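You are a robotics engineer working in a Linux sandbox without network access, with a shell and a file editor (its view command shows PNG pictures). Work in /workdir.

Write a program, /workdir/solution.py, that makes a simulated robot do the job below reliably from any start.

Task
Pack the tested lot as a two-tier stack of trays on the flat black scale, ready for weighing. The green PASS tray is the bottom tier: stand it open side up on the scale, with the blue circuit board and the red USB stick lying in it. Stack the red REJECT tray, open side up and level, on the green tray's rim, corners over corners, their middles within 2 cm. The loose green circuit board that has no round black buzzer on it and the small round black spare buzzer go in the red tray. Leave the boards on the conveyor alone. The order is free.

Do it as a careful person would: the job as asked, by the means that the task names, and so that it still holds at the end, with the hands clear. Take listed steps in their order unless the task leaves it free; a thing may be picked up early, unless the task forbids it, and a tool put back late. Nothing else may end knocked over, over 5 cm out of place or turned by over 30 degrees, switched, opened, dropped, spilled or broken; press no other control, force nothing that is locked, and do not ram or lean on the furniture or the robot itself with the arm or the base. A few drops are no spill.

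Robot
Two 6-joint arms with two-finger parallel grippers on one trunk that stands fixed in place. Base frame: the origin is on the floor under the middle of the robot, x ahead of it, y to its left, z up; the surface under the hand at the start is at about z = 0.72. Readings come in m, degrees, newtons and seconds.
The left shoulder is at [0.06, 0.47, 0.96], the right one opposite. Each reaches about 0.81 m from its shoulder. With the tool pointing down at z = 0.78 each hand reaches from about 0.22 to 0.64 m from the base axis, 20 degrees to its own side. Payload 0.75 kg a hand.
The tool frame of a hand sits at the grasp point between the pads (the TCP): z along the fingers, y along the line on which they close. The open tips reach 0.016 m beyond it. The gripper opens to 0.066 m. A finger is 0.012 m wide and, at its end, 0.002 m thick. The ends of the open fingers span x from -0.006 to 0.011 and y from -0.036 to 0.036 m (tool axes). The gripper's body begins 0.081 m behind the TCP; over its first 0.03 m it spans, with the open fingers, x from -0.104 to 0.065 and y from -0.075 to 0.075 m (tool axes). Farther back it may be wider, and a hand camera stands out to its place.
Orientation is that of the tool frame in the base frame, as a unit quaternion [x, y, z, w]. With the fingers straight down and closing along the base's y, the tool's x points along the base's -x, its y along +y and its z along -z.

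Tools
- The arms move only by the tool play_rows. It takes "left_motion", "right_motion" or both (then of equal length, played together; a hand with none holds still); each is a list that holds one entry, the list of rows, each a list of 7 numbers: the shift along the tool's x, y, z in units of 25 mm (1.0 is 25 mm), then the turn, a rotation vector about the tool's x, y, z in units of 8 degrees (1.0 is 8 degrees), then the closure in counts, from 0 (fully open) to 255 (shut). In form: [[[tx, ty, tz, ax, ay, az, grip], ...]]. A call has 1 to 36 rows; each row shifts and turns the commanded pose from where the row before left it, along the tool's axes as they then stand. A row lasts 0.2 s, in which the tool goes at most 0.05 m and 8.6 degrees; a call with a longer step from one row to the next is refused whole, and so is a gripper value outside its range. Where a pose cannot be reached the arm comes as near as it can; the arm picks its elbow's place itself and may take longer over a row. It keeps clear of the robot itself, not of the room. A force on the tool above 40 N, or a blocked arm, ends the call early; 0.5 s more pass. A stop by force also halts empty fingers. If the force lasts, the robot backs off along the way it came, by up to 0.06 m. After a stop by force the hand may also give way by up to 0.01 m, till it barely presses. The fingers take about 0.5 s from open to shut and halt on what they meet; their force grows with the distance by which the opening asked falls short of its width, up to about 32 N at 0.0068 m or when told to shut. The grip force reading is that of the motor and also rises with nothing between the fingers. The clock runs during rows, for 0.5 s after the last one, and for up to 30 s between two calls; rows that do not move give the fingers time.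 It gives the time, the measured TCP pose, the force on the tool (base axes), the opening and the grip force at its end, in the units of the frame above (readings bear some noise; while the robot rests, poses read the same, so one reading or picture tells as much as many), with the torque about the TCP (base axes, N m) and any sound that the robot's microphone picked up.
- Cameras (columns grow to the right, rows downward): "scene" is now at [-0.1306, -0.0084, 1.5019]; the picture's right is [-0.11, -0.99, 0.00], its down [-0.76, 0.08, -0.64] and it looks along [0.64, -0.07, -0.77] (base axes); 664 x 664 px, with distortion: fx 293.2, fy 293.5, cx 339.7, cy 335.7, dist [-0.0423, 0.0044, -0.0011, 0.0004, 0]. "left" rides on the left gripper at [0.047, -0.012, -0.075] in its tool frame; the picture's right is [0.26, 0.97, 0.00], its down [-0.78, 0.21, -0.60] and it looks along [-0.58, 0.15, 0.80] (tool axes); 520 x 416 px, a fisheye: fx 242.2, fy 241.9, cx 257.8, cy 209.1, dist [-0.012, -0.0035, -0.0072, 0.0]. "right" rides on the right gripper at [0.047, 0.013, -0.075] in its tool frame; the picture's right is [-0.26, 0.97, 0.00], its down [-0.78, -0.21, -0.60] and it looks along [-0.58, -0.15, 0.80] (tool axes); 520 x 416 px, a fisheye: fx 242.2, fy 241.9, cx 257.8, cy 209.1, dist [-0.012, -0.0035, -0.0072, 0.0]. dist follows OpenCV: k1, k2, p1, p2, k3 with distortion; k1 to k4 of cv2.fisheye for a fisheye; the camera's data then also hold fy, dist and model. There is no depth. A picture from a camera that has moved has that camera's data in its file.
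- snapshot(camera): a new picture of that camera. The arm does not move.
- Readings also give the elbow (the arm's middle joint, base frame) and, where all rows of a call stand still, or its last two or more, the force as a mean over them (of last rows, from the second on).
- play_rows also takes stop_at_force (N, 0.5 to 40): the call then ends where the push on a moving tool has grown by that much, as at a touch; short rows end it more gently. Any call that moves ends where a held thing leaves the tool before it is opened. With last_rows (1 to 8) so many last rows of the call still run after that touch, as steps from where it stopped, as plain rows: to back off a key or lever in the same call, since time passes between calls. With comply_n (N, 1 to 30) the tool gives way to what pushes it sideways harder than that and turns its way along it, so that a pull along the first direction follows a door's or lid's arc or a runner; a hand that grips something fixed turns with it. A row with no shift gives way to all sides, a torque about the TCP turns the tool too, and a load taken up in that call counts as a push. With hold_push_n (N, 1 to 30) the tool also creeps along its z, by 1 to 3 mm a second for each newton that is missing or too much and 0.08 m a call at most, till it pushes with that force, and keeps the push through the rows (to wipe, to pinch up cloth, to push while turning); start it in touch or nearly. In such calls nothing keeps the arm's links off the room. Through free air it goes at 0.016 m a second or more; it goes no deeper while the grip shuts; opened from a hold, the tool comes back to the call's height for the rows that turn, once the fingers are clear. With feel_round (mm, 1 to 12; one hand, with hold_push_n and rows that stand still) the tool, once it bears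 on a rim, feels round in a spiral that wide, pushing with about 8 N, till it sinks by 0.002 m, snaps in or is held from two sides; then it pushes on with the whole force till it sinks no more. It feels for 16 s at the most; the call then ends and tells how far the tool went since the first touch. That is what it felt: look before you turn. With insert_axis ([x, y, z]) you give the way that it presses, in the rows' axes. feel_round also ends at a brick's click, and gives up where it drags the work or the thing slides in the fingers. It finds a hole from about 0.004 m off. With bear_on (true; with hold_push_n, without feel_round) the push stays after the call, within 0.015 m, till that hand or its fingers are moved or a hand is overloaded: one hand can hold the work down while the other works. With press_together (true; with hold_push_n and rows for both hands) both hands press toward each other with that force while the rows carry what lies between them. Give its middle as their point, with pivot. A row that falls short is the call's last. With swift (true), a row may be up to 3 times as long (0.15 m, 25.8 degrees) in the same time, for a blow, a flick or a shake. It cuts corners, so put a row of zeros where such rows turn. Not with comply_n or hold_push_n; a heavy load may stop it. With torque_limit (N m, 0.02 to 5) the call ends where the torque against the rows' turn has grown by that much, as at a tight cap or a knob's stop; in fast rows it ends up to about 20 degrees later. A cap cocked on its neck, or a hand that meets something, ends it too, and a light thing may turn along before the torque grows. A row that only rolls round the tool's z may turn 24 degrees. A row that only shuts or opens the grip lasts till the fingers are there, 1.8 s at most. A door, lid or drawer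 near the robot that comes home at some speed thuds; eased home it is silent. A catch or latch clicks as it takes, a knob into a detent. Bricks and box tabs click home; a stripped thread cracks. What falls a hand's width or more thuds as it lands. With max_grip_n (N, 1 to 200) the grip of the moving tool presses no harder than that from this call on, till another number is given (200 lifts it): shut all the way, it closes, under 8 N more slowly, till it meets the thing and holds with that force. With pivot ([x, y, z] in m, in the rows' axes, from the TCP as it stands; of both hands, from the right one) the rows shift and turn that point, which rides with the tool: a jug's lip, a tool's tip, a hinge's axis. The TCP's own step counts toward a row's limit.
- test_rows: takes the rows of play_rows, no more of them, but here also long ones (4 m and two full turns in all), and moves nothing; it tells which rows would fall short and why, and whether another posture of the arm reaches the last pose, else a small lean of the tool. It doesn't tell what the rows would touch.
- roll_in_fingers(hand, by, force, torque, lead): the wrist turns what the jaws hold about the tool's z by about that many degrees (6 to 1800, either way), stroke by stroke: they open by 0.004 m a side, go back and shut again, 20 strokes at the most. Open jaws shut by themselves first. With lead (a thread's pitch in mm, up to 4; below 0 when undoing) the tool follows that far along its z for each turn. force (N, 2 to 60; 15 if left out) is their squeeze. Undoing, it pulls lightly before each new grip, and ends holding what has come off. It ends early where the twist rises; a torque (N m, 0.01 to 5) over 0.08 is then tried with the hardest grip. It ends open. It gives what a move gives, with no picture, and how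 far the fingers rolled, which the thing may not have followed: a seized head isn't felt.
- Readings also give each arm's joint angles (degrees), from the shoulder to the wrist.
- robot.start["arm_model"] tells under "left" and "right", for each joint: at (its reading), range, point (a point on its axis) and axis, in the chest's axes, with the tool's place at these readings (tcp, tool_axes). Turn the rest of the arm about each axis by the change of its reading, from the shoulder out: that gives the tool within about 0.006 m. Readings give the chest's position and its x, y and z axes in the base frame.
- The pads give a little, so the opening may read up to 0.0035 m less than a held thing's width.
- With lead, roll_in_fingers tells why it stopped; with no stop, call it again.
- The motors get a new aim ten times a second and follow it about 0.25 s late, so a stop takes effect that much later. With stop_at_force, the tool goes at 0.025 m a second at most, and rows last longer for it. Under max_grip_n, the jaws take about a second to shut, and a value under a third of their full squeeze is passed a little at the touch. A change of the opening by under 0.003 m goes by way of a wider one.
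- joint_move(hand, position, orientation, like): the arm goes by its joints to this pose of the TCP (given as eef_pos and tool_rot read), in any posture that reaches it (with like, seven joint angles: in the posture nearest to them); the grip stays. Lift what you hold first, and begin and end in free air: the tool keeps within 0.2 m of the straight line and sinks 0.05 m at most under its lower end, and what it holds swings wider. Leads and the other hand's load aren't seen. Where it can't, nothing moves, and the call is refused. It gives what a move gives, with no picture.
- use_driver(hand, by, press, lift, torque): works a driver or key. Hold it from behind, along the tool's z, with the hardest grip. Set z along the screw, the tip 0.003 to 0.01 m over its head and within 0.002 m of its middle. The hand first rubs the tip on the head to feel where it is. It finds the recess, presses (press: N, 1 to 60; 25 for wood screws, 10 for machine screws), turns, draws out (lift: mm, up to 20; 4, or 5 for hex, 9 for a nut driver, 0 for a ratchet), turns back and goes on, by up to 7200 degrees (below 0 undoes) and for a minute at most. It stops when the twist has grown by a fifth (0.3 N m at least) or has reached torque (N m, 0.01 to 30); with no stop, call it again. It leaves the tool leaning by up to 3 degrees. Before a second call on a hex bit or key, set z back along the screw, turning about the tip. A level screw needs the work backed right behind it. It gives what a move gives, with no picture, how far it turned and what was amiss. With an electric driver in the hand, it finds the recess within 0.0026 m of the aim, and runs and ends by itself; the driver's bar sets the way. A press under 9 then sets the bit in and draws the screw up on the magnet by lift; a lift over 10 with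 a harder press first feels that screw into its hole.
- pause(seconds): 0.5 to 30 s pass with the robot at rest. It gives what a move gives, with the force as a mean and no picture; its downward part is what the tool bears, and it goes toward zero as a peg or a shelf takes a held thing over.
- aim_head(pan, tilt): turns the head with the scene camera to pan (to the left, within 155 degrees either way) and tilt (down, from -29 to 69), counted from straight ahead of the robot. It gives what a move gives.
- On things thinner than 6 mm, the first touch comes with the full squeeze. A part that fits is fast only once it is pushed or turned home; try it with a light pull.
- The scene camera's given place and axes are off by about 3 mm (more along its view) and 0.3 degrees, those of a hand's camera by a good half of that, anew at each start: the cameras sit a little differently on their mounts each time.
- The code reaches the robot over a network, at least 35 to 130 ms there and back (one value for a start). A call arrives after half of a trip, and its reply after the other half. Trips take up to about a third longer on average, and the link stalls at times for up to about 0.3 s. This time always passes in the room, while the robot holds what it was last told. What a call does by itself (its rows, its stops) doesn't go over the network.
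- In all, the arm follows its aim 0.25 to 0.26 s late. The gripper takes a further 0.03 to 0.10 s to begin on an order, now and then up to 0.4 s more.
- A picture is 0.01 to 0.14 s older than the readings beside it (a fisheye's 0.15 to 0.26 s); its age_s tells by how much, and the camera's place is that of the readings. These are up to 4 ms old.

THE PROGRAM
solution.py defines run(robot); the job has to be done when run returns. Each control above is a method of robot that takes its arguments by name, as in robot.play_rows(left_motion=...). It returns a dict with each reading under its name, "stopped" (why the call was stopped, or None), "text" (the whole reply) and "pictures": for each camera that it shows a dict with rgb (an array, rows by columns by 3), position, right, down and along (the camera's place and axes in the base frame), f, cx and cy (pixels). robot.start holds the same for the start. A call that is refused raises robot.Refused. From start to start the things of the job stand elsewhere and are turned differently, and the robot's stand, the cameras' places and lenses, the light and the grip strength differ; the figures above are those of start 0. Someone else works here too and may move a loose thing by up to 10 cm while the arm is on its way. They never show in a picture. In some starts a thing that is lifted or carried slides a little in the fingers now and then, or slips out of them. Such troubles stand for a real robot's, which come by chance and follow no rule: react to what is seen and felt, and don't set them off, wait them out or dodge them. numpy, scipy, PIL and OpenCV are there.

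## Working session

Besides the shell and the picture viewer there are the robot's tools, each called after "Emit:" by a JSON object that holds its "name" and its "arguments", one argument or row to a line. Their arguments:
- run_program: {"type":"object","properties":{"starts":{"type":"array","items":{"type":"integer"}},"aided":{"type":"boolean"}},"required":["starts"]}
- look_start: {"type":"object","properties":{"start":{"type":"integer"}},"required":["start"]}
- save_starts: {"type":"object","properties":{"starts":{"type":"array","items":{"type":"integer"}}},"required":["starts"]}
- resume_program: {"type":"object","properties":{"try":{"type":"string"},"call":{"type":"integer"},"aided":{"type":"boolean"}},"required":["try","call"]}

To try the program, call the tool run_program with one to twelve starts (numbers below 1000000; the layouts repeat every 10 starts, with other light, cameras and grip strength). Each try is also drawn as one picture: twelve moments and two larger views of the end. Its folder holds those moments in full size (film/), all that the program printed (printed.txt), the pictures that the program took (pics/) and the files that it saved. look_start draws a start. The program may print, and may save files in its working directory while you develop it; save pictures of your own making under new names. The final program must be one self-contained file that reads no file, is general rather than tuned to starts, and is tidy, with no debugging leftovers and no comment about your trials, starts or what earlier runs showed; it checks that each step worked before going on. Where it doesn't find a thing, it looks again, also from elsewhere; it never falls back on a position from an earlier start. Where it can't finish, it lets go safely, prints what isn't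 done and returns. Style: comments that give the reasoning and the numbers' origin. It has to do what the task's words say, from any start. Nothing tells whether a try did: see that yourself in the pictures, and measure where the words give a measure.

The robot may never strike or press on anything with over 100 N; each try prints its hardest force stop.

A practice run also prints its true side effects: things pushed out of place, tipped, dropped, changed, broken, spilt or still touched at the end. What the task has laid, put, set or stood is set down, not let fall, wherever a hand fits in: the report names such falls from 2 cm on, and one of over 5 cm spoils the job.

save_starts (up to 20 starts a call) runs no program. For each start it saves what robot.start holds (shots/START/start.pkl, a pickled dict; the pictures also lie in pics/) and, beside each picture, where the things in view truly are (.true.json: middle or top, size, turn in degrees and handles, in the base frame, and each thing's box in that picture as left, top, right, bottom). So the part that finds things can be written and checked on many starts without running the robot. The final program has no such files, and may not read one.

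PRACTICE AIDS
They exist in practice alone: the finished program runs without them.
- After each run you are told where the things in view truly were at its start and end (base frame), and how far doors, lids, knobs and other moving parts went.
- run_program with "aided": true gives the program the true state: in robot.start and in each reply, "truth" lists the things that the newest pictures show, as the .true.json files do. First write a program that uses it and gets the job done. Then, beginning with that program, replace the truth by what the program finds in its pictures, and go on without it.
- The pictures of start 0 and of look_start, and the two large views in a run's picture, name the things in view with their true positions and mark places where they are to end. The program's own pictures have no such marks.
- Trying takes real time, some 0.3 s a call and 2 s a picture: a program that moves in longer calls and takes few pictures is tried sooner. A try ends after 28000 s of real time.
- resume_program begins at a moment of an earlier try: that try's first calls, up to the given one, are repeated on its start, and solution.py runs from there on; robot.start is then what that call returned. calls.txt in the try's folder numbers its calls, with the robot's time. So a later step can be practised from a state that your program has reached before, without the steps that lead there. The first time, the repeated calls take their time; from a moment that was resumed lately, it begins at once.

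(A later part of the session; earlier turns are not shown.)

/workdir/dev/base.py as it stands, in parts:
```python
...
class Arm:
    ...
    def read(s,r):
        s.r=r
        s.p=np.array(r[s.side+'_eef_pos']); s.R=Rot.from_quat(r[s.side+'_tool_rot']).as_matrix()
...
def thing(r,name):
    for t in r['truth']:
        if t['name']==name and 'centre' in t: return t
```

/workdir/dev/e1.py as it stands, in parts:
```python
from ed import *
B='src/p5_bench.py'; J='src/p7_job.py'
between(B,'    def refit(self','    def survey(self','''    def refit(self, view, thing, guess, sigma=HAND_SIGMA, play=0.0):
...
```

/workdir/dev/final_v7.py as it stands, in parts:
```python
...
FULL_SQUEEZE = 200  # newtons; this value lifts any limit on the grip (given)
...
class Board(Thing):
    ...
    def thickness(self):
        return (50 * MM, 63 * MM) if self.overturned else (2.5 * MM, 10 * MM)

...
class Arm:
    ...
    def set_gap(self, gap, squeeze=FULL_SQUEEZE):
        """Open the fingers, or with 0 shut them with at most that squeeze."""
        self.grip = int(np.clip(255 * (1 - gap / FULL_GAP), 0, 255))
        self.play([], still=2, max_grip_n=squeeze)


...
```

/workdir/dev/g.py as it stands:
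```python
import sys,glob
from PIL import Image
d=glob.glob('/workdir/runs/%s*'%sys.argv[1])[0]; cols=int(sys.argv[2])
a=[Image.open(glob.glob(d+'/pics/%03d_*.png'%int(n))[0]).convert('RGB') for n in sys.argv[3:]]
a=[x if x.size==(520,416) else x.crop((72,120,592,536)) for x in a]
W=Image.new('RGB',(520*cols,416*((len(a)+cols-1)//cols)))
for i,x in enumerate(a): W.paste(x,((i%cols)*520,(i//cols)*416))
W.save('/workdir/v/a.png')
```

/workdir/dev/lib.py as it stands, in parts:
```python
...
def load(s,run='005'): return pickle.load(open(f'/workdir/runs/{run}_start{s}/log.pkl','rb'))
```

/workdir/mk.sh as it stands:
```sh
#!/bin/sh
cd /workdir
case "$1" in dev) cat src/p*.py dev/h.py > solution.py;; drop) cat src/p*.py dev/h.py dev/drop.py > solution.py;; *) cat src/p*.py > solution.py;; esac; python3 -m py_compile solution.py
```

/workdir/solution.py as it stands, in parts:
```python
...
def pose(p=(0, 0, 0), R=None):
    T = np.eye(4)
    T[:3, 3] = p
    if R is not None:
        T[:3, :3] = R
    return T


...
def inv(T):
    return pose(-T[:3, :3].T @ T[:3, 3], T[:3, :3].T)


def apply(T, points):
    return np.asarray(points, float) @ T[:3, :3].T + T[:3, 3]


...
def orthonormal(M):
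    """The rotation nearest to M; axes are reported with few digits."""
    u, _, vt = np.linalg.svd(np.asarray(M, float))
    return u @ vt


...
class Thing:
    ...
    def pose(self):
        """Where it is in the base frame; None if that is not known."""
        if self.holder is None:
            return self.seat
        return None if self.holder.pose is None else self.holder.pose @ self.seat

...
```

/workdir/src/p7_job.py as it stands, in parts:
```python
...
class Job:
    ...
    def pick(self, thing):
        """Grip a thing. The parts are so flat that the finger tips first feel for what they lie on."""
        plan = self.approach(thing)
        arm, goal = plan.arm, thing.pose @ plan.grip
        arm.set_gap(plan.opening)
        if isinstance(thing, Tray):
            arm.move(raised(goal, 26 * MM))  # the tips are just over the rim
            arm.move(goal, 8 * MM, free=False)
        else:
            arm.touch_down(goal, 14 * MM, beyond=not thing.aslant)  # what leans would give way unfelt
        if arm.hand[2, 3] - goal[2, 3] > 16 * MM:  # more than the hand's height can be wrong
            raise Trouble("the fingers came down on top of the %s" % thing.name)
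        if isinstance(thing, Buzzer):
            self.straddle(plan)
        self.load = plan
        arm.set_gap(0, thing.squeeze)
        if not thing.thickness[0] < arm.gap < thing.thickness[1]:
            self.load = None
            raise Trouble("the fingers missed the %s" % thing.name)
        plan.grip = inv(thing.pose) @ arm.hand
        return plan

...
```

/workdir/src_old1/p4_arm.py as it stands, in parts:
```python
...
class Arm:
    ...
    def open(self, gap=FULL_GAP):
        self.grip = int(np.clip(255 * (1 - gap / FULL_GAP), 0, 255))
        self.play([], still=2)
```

View /workdir/v/a.png

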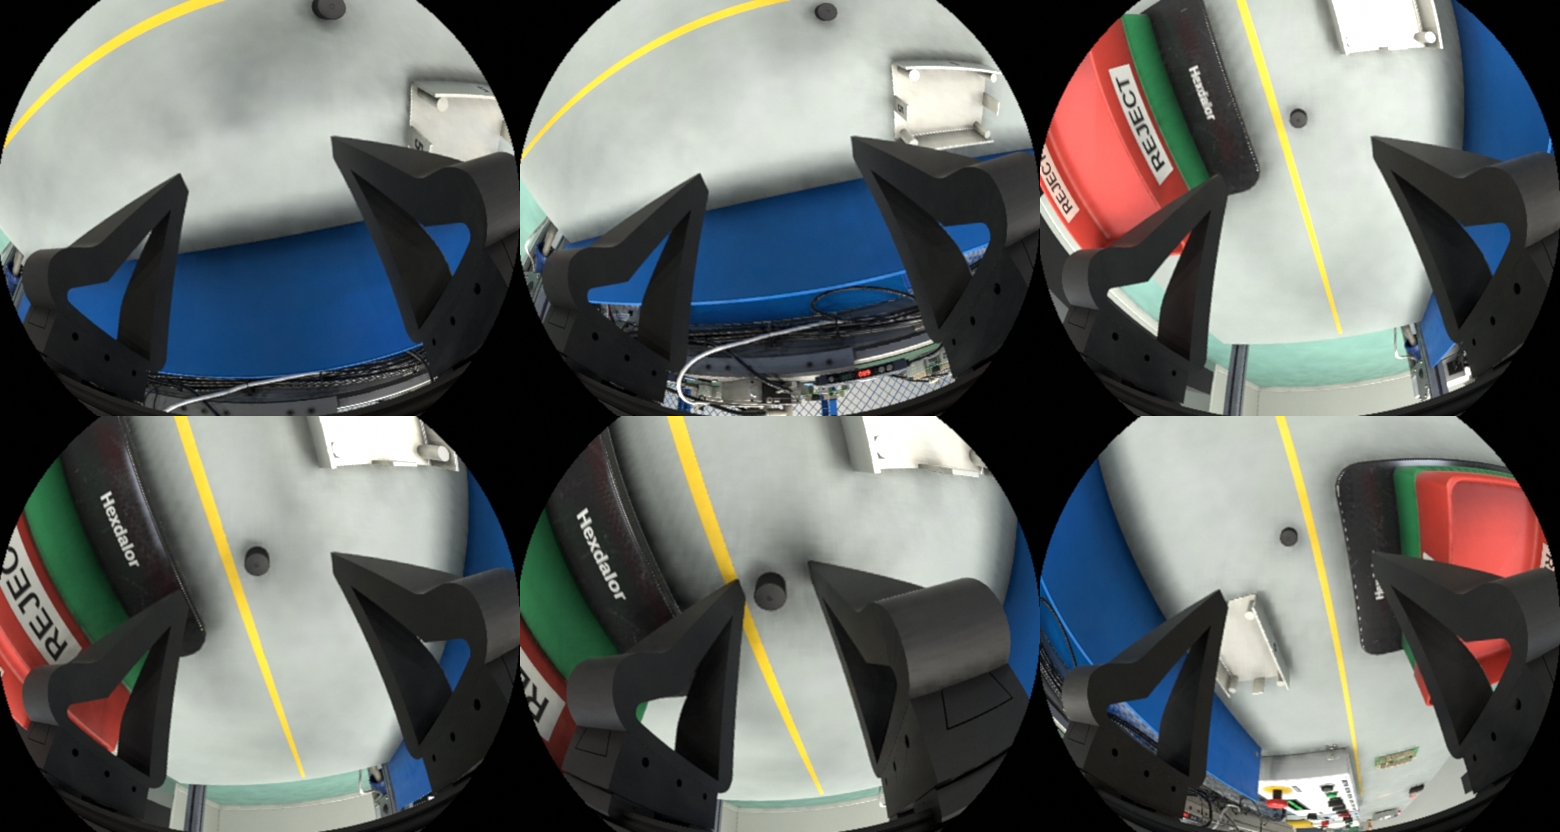

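```bash
cd /workdir/dev; python3 - <<'E'
import json,sys,numpy as np
sys.path.insert(0,'..')
import importlib.util
sp=importlib.util.spec_from_file_location('s','/workdir/solution.py'); s=importlib.util.module_from_spec(sp); sp.loader.exec_module(s)
np.set_printoptions(precision=1,suppress=True)
M=s.pose((.047,.0125,-.075),s.orthonormal(np.column_stack([[-0.26,0.97,0],[-0.78,-0.21,-0.60],[-0.58,-0.15,0.80]])))
for n in ('192','203','217','228'):
    j=json.load(open(f'/workdir/runs/067_start96222/pics/{n}_right.json'))
    j=j.get('camera',j) if isinstance(j.get('camera'),dict) else j
    C=s.pose(j['position'],s.orthonormal(np.column_stack([j[k] for k in('right','down','along')])))
    T=C@s.inv(M); print(n,'tips',s.apply(T,(.003,0,.016))*1000,'x',T[:3,0]*100,'z',T[:3,2]*100)
E
grep -n "" ../runs/067_start96222/calls.txt | sed -n '160,178p' | cut -d: -f2 | tr '\n' ';'; python3 g.py 067_start96444 3 7 16 18 23 28 204
```

```text
192 tips [ 506.4 -117.3  751.4] x [  0.4 100.    0.9] z [  -0.2    0.9 -100. ]
203 tips [ 509.4 -116.9  721.4] x [ -0.1 100.    1.4] z [   0.2    1.4 -100. ]
217 tips [ 507.4 -119.6  749.7] x [  -0.1 -100.    -0.7] z [  -0.8    0.7 -100. ]
228 tips [ 511.5 -118.3  721.5] x [   0.  -100.    -1.6] z [   1.2    1.6 -100. ]
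160 287.0 s snapshot;161 289.0 s play_rows;162 289.1 s snapshot;163 290.4 s play_rows;164 291.8 s play_rows;165 293.0 s play_rows;166 294.2 s play_rows;167 295.4 s play_rows;168 296.6 s play_rows;169 297.9 s play_rows;170 299.1 s play_rows;171 300.1 s play_rows;172 301.3 s play_rows;173 301.4 s snapshot;174 307.2 s play_rows;175 308.9 s play_rows;176 311.1 s play_rows;177 313.3 s play_rows;178 318.9 s play_rows;
```

View /workdir/v/a.png

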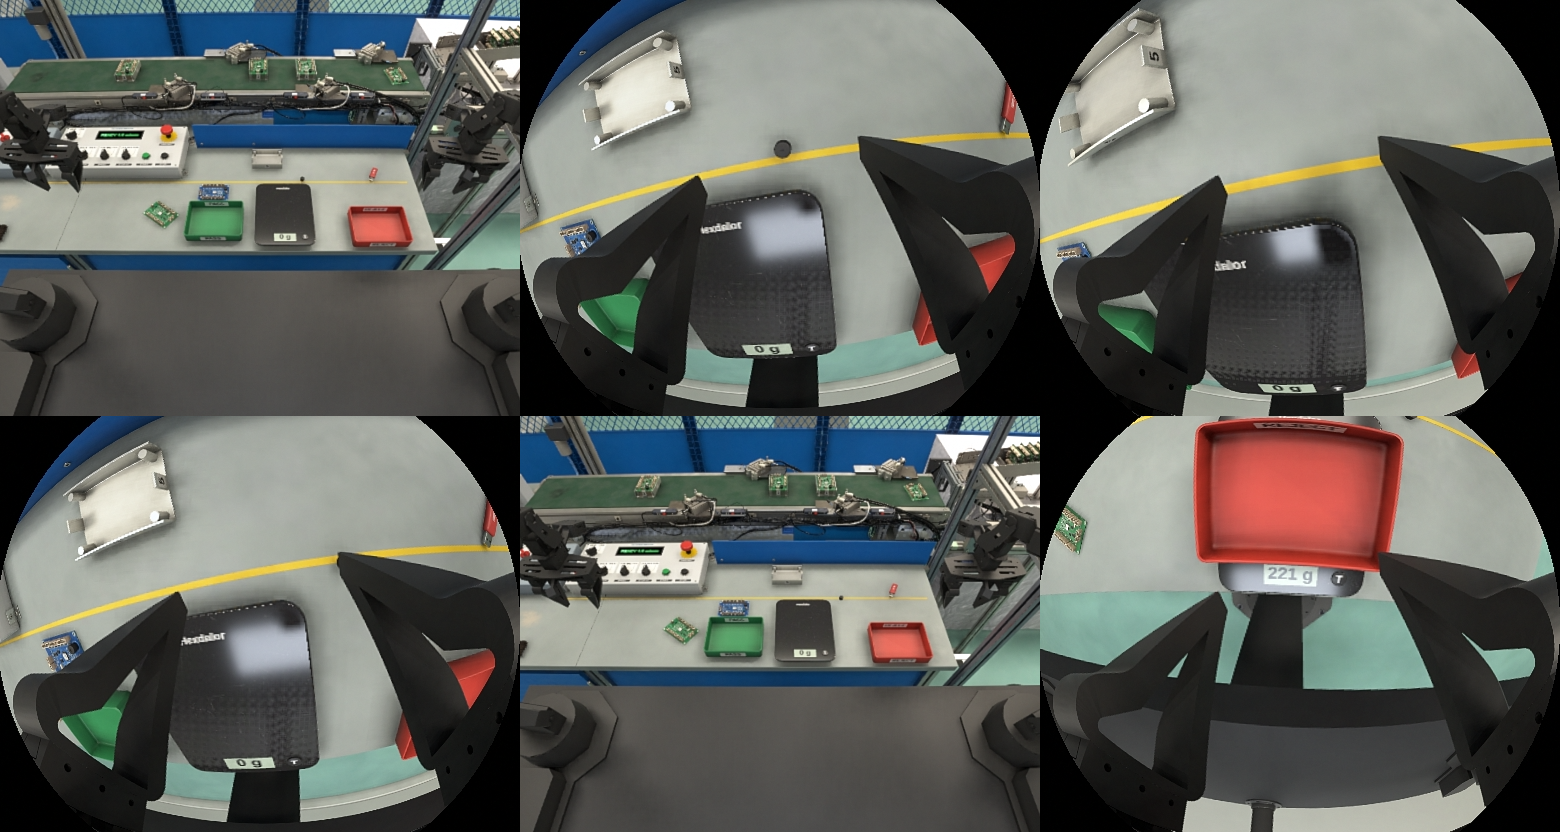

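```bash
cd /workdir; cmp solution.py dev/final_v7.py && cat > solution.py <<'E'
def run(robot):
    r=robot.start
    for i in range(3):
        print(r['t'],r['right_finger_gap'],r['right_finger_force'],r['right_eef_pos'],r['right_force'])
        r=robot.pause(seconds=1.0)
    robot.snapshot(camera='right')
E
```

```text
(no output)
```

Emit:
{"name": "resume_program", "arguments": {
  "try": "067_start96222",
  "call": 174
}}

```text
start 96222: the program ran to its end; ended at 312 s after 4 calls; force stops 0; side effects: none; picture: runs/068_start96222/film.png
truly, at the start (base frame, m): pass tray middle [0.294, 0.134, 0.737], turned -89.0 degrees; kitchen scale pan top [0.378, -0.082, 0.738], turned -90.0 degrees; circuit board middle [0.457, 0.101, 0.727], turned 148.0 degrees; pass tray top [0.294, 0.134, 0.723], turned -89.0 degrees; usb stick middle [0.575, -0.283, 0.724], turned -105.0 degrees; reject tray middle [0.365, -0.406, 0.737], turned -90.0 degrees; circuit board without a buzzer middle [0.407, 0.346, 0.726], turned -90.0 degrees; reject tray top [0.365, -0.406, 0.723], turned -90.0 degrees; spare buzzer middle [0.565, -0.17, 0.725], turned -38.0 degrees; kitchen scale tare button middle [0.274, -0.137, 0.739], slid to -0.0 (shut 0.0, open 0.002); kitchen scale middle [0.36, -0.082, 0.729], turned -90.0 degrees; black stop button middle [0.55, 0.28, 0.779], slid to -0.0 (shut 0.0, open 0.005); green start button middle [0.55, 0.34, 0.779], slid to -0.0 (shut 0.0, open 0.005); red emergency stop middle [0.645, 0.285, 0.799], slid to 0.0 (shut 0.0, open 0.008); number five board carrier middle [0.58, -0.032, 0.733], turned 0.0 degrees; right switch lead middle [0.724, -0.283, 0.853]
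truly, at the end (base frame, m): pass tray middle [0.371, -0.081, 0.755], turned -90.0 degrees; kitchen scale pan top [0.378, -0.082, 0.738], turned -90.0 degrees; circuit board middle [0.37, -0.058, 0.749], turned 179.0 degrees; pass tray top [0.371, -0.081, 0.741], turned -90.0 degrees; usb stick middle [0.362, -0.125, 0.746], turned 0.0 degrees; reject tray middle [0.372, -0.079, 0.79], turned 90.0 degrees; circuit board without a buzzer middle [0.407, 0.346, 0.726], turned -90.0 degrees; reject tray top [0.372, -0.079, 0.776], turned 90.0 degrees; spare buzzer middle [0.508, -0.122, 0.725], turned -29.0 degrees; number five board carrier middle [0.58, -0.032, 0.733], turned 0.0 degrees; kitchen scale middle [0.36, -0.082, 0.729], turned -90.0 degrees; kitchen scale tare button middle [0.274, -0.137, 0.739], slid to -0.0 (shut 0.0, open 0.002); right amplifier lead middle [0.736, -0.107, 0.814]; right cylinder cable middle [0.732, -0.241, 0.851]; right switch lead middle [0.724, -0.283, 0.853]; left second amplifier lead middle [0.741, 0.083, 0.846]
truly, parts that move: kitchen scale tare button slides from 0 (shut) to 2 (open) mm: -0 at the start, -0 to -0 on the way, -0 at the end; black stop button slides from 0 (shut) to 5 (open) mm: -0 at the start, -0 to -0 on the way, -0 at the end; green start button slides from 0 (shut) to 5 (open) mm: -0 at the start, -0 to -0 on the way, -0 at the end; red emergency stop slides from 0 (shut) to 8 (open) mm: 0 at the start, 0 to 0 on the way, 0 at the end; speed dial turns from 0 (shut) to 120 (open) degrees: 60 at the start, 60 to 60 on the way, 60 at the end; station selector turns from 0 (shut) to 120 (open) degrees: 60 at the start, 60 to 60 on the way, 60 at the end; direction switch turns from 0 (shut) to 90 (open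) degrees: 90 at the start, 90 to 90 on the way, 90 at the end; main switch turns from 0 (shut) to 90 (open) degrees: 90 at the start, 90 to 90 on the way, 90 at the end
307.2 0.0201 4.0 [0.5095, -0.1222, 0.7363] [1.2, 0.4, 9.2]
308.8 0.0169 3.9 [0.5095, -0.1222, 0.7362] [1.7, 0.4, 8.8]
310.5 0.0168 3.9 [0.5094, -0.1222, 0.7363] [2.0, -0.9, 9.0]
```

```bash
cd /workdir; cp dev/final_v7.py solution.py; ls runs | tail -1; ls runs/068*/pics
```

```text
068_start96222
211_right.json
211_right.png
```

```bash
cd /workdir; python3 - <<'E'
import glob,re
for f in sorted(glob.glob('/workdir/runs/0[456][0-9]*/log.txt')):
    d=f[:-8]
    if 'squeeze = 6' not in open(d+'/solution.py').read() or '_START=' in open(d+'/solution.py').read(): continue
    t={int(l.split()[0]):float(l.split()[1]) for l in open(d+'/calls.txt') if l[0].isdigit()}
    for l in open(f):
        m=re.match(r'\[(\d+)\] (picked buzzer gap (.*)|TROUBLE the fingers missed the buzzer)',l)
        if m: c=int(m[1]); print(d[-14:],'%.1fs'%(t[c]-t[c-1]),m[3],end=' | ')
E
```

```text
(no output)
```

```bash
cd /workdir; cat > solution.py <<'E'
def run(robot):
    def show(r): print(r['t'],r['right_finger_gap'],r['right_finger_force'],r['right_eef_pos'],r['stopped'])
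    show(robot.play_rows(right_motion=[[[0]*6+[255]]*2],max_grip_n=12))
    show(robot.play_rows(right_motion=[[[0,0,-0.4,0,0,0,255]]*5+[[0]*6+[255]]*2]))
    show(robot.pause(seconds=8))
E
```

```text
(no output)
```

Emit:
{"name": "resume_program", "arguments": {
  "try": "067_start96222",
  "call": 174
}}

```text
start 96222: the program ran to its end; ended at 319 s after 3 calls; force stops 0; side effects: buzzer is still touched; picture: runs/069_start96222/film.png
truly, at the start (base frame, m): pass tray middle [0.294, 0.134, 0.737], turned -89.0 degrees; kitchen scale pan top [0.378, -0.082, 0.738], turned -90.0 degrees; circuit board middle [0.457, 0.101, 0.727], turned 148.0 degrees; pass tray top [0.294, 0.134, 0.723], turned -89.0 degrees; usb stick middle [0.575, -0.283, 0.724], turned -105.0 degrees; reject tray middle [0.365, -0.406, 0.737], turned -90.0 degrees; circuit board without a buzzer middle [0.407, 0.346, 0.726], turned -90.0 degrees; reject tray top [0.365, -0.406, 0.723], turned -90.0 degrees; spare buzzer middle [0.565, -0.17, 0.725], turned -38.0 degrees; kitchen scale tare button middle [0.274, -0.137, 0.739], slid to -0.0 (shut 0.0, open 0.002); kitchen scale middle [0.36, -0.082, 0.729], turned -90.0 degrees; black stop button middle [0.55, 0.28, 0.779], slid to -0.0 (shut 0.0, open 0.005); green start button middle [0.55, 0.34, 0.779], slid to -0.0 (shut 0.0, open 0.005); red emergency stop middle [0.645, 0.285, 0.799], slid to 0.0 (shut 0.0, open 0.008); number five board carrier middle [0.58, -0.032, 0.733], turned 0.0 degrees; right switch lead middle [0.724, -0.283, 0.853]
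truly, at the end (base frame, m): pass tray middle [0.371, -0.081, 0.755], turned -90.0 degrees; kitchen scale pan top [0.378, -0.082, 0.738], turned -90.0 degrees; pass tray top [0.371, -0.081, 0.741], turned -90.0 degrees; reject tray middle [0.372, -0.079, 0.79], turned 90.0 degrees; circuit board without a buzzer middle [0.407, 0.346, 0.726], turned -90.0 degrees; reject tray top [0.372, -0.079, 0.776], turned 90.0 degrees; spare buzzer middle [0.5, -0.129, 0.747], turned -29.0 degrees; number five board carrier middle [0.58, -0.032, 0.733], turned 0.0 degrees; kitchen scale middle [0.36, -0.082, 0.729], turned -90.0 degrees; kitchen scale tare button middle [0.274, -0.137, 0.739], slid to -0.0 (shut 0.0, open 0.002); right amplifier lead middle [0.736, -0.107, 0.814]; right cylinder cable middle [0.732, -0.241, 0.851]; right switch lead middle [0.724, -0.283, 0.853]; right fibre loop middle [0.74, -0.34, 0.829]; station selector middle [0.55, 0.405, 0.784], turned to 60.0 degrees (shut 0.0, open 120.0); speed dial middle [0.55, 0.475, 0.784], turned to 60.0 degrees (shut 0.0, open 120.0)
truly, parts that move: kitchen scale tare button slides from 0 (shut) to 2 (open) mm: -0 at the start, -0 to -0 on the way, -0 at the end; black stop button slides from 0 (shut) to 5 (open) mm: -0 at the start, -0 to -0 on the way, -0 at the end; green start button slides from 0 (shut) to 5 (open) mm: -0 at the start, -0 to -0 on the way, -0 at the end; red emergency stop slides from 0 (shut) to 8 (open) mm: 0 at the start, 0 to 0 on the way, 0 at the end; station selector turns from 0 (shut) to 120 (open) degrees: 60 at the start, 60 to 60 on the way, 60 at the end; speed dial turns from 0 (shut) to 120 (open) degrees: 60 at the start, 60 to 60 on the way, 60 at the end
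308.2 0.0122 10.1 [0.5095, -0.1222, 0.7363] None
310.2 0.012 9.8 [0.4997, -0.1291, 0.7552] None
318.9 0.012 9.9 [0.4997, -0.1284, 0.7577] None
```

```bash
cd /workdir; cp dev/final_v7.py solution.py
```

```text
(no output)
```

```bash
cd /workdir; python3 - <<'E'
def sub(p,a,b):
    s=open(p).read(); assert s.count(a)==1,(p,a,s.count(a)); open(p,'w').write(s.replace(a,b))
sub('src/p7_job.py','''        arm.set_gap(0, thing.squeeze)
''','''        arm.set_gap(0, thing.squeeze)
        if thing.squeeze < FULL_SQUEEZE and arm.gap > thing.thickness[1]:
            arm.set_gap(0, 2 * thing.squeeze)  # the tips rub on the bench, which can halt a gentle squeeze
''')
E
./mk.sh; cp solution.py dev/final_v8.py; awk 'length>120' solution.py | wc -l; diff dev/final_v7.py solution.py
```

```text
0
1615a1616,1617
>         if thing.squeeze < FULL_SQUEEZE and arm.gap > thing.thickness[1]:
>             arm.set_gap(0, 2 * thing.squeeze)  # the tips rub on the bench, which can halt a gentle squeeze
```

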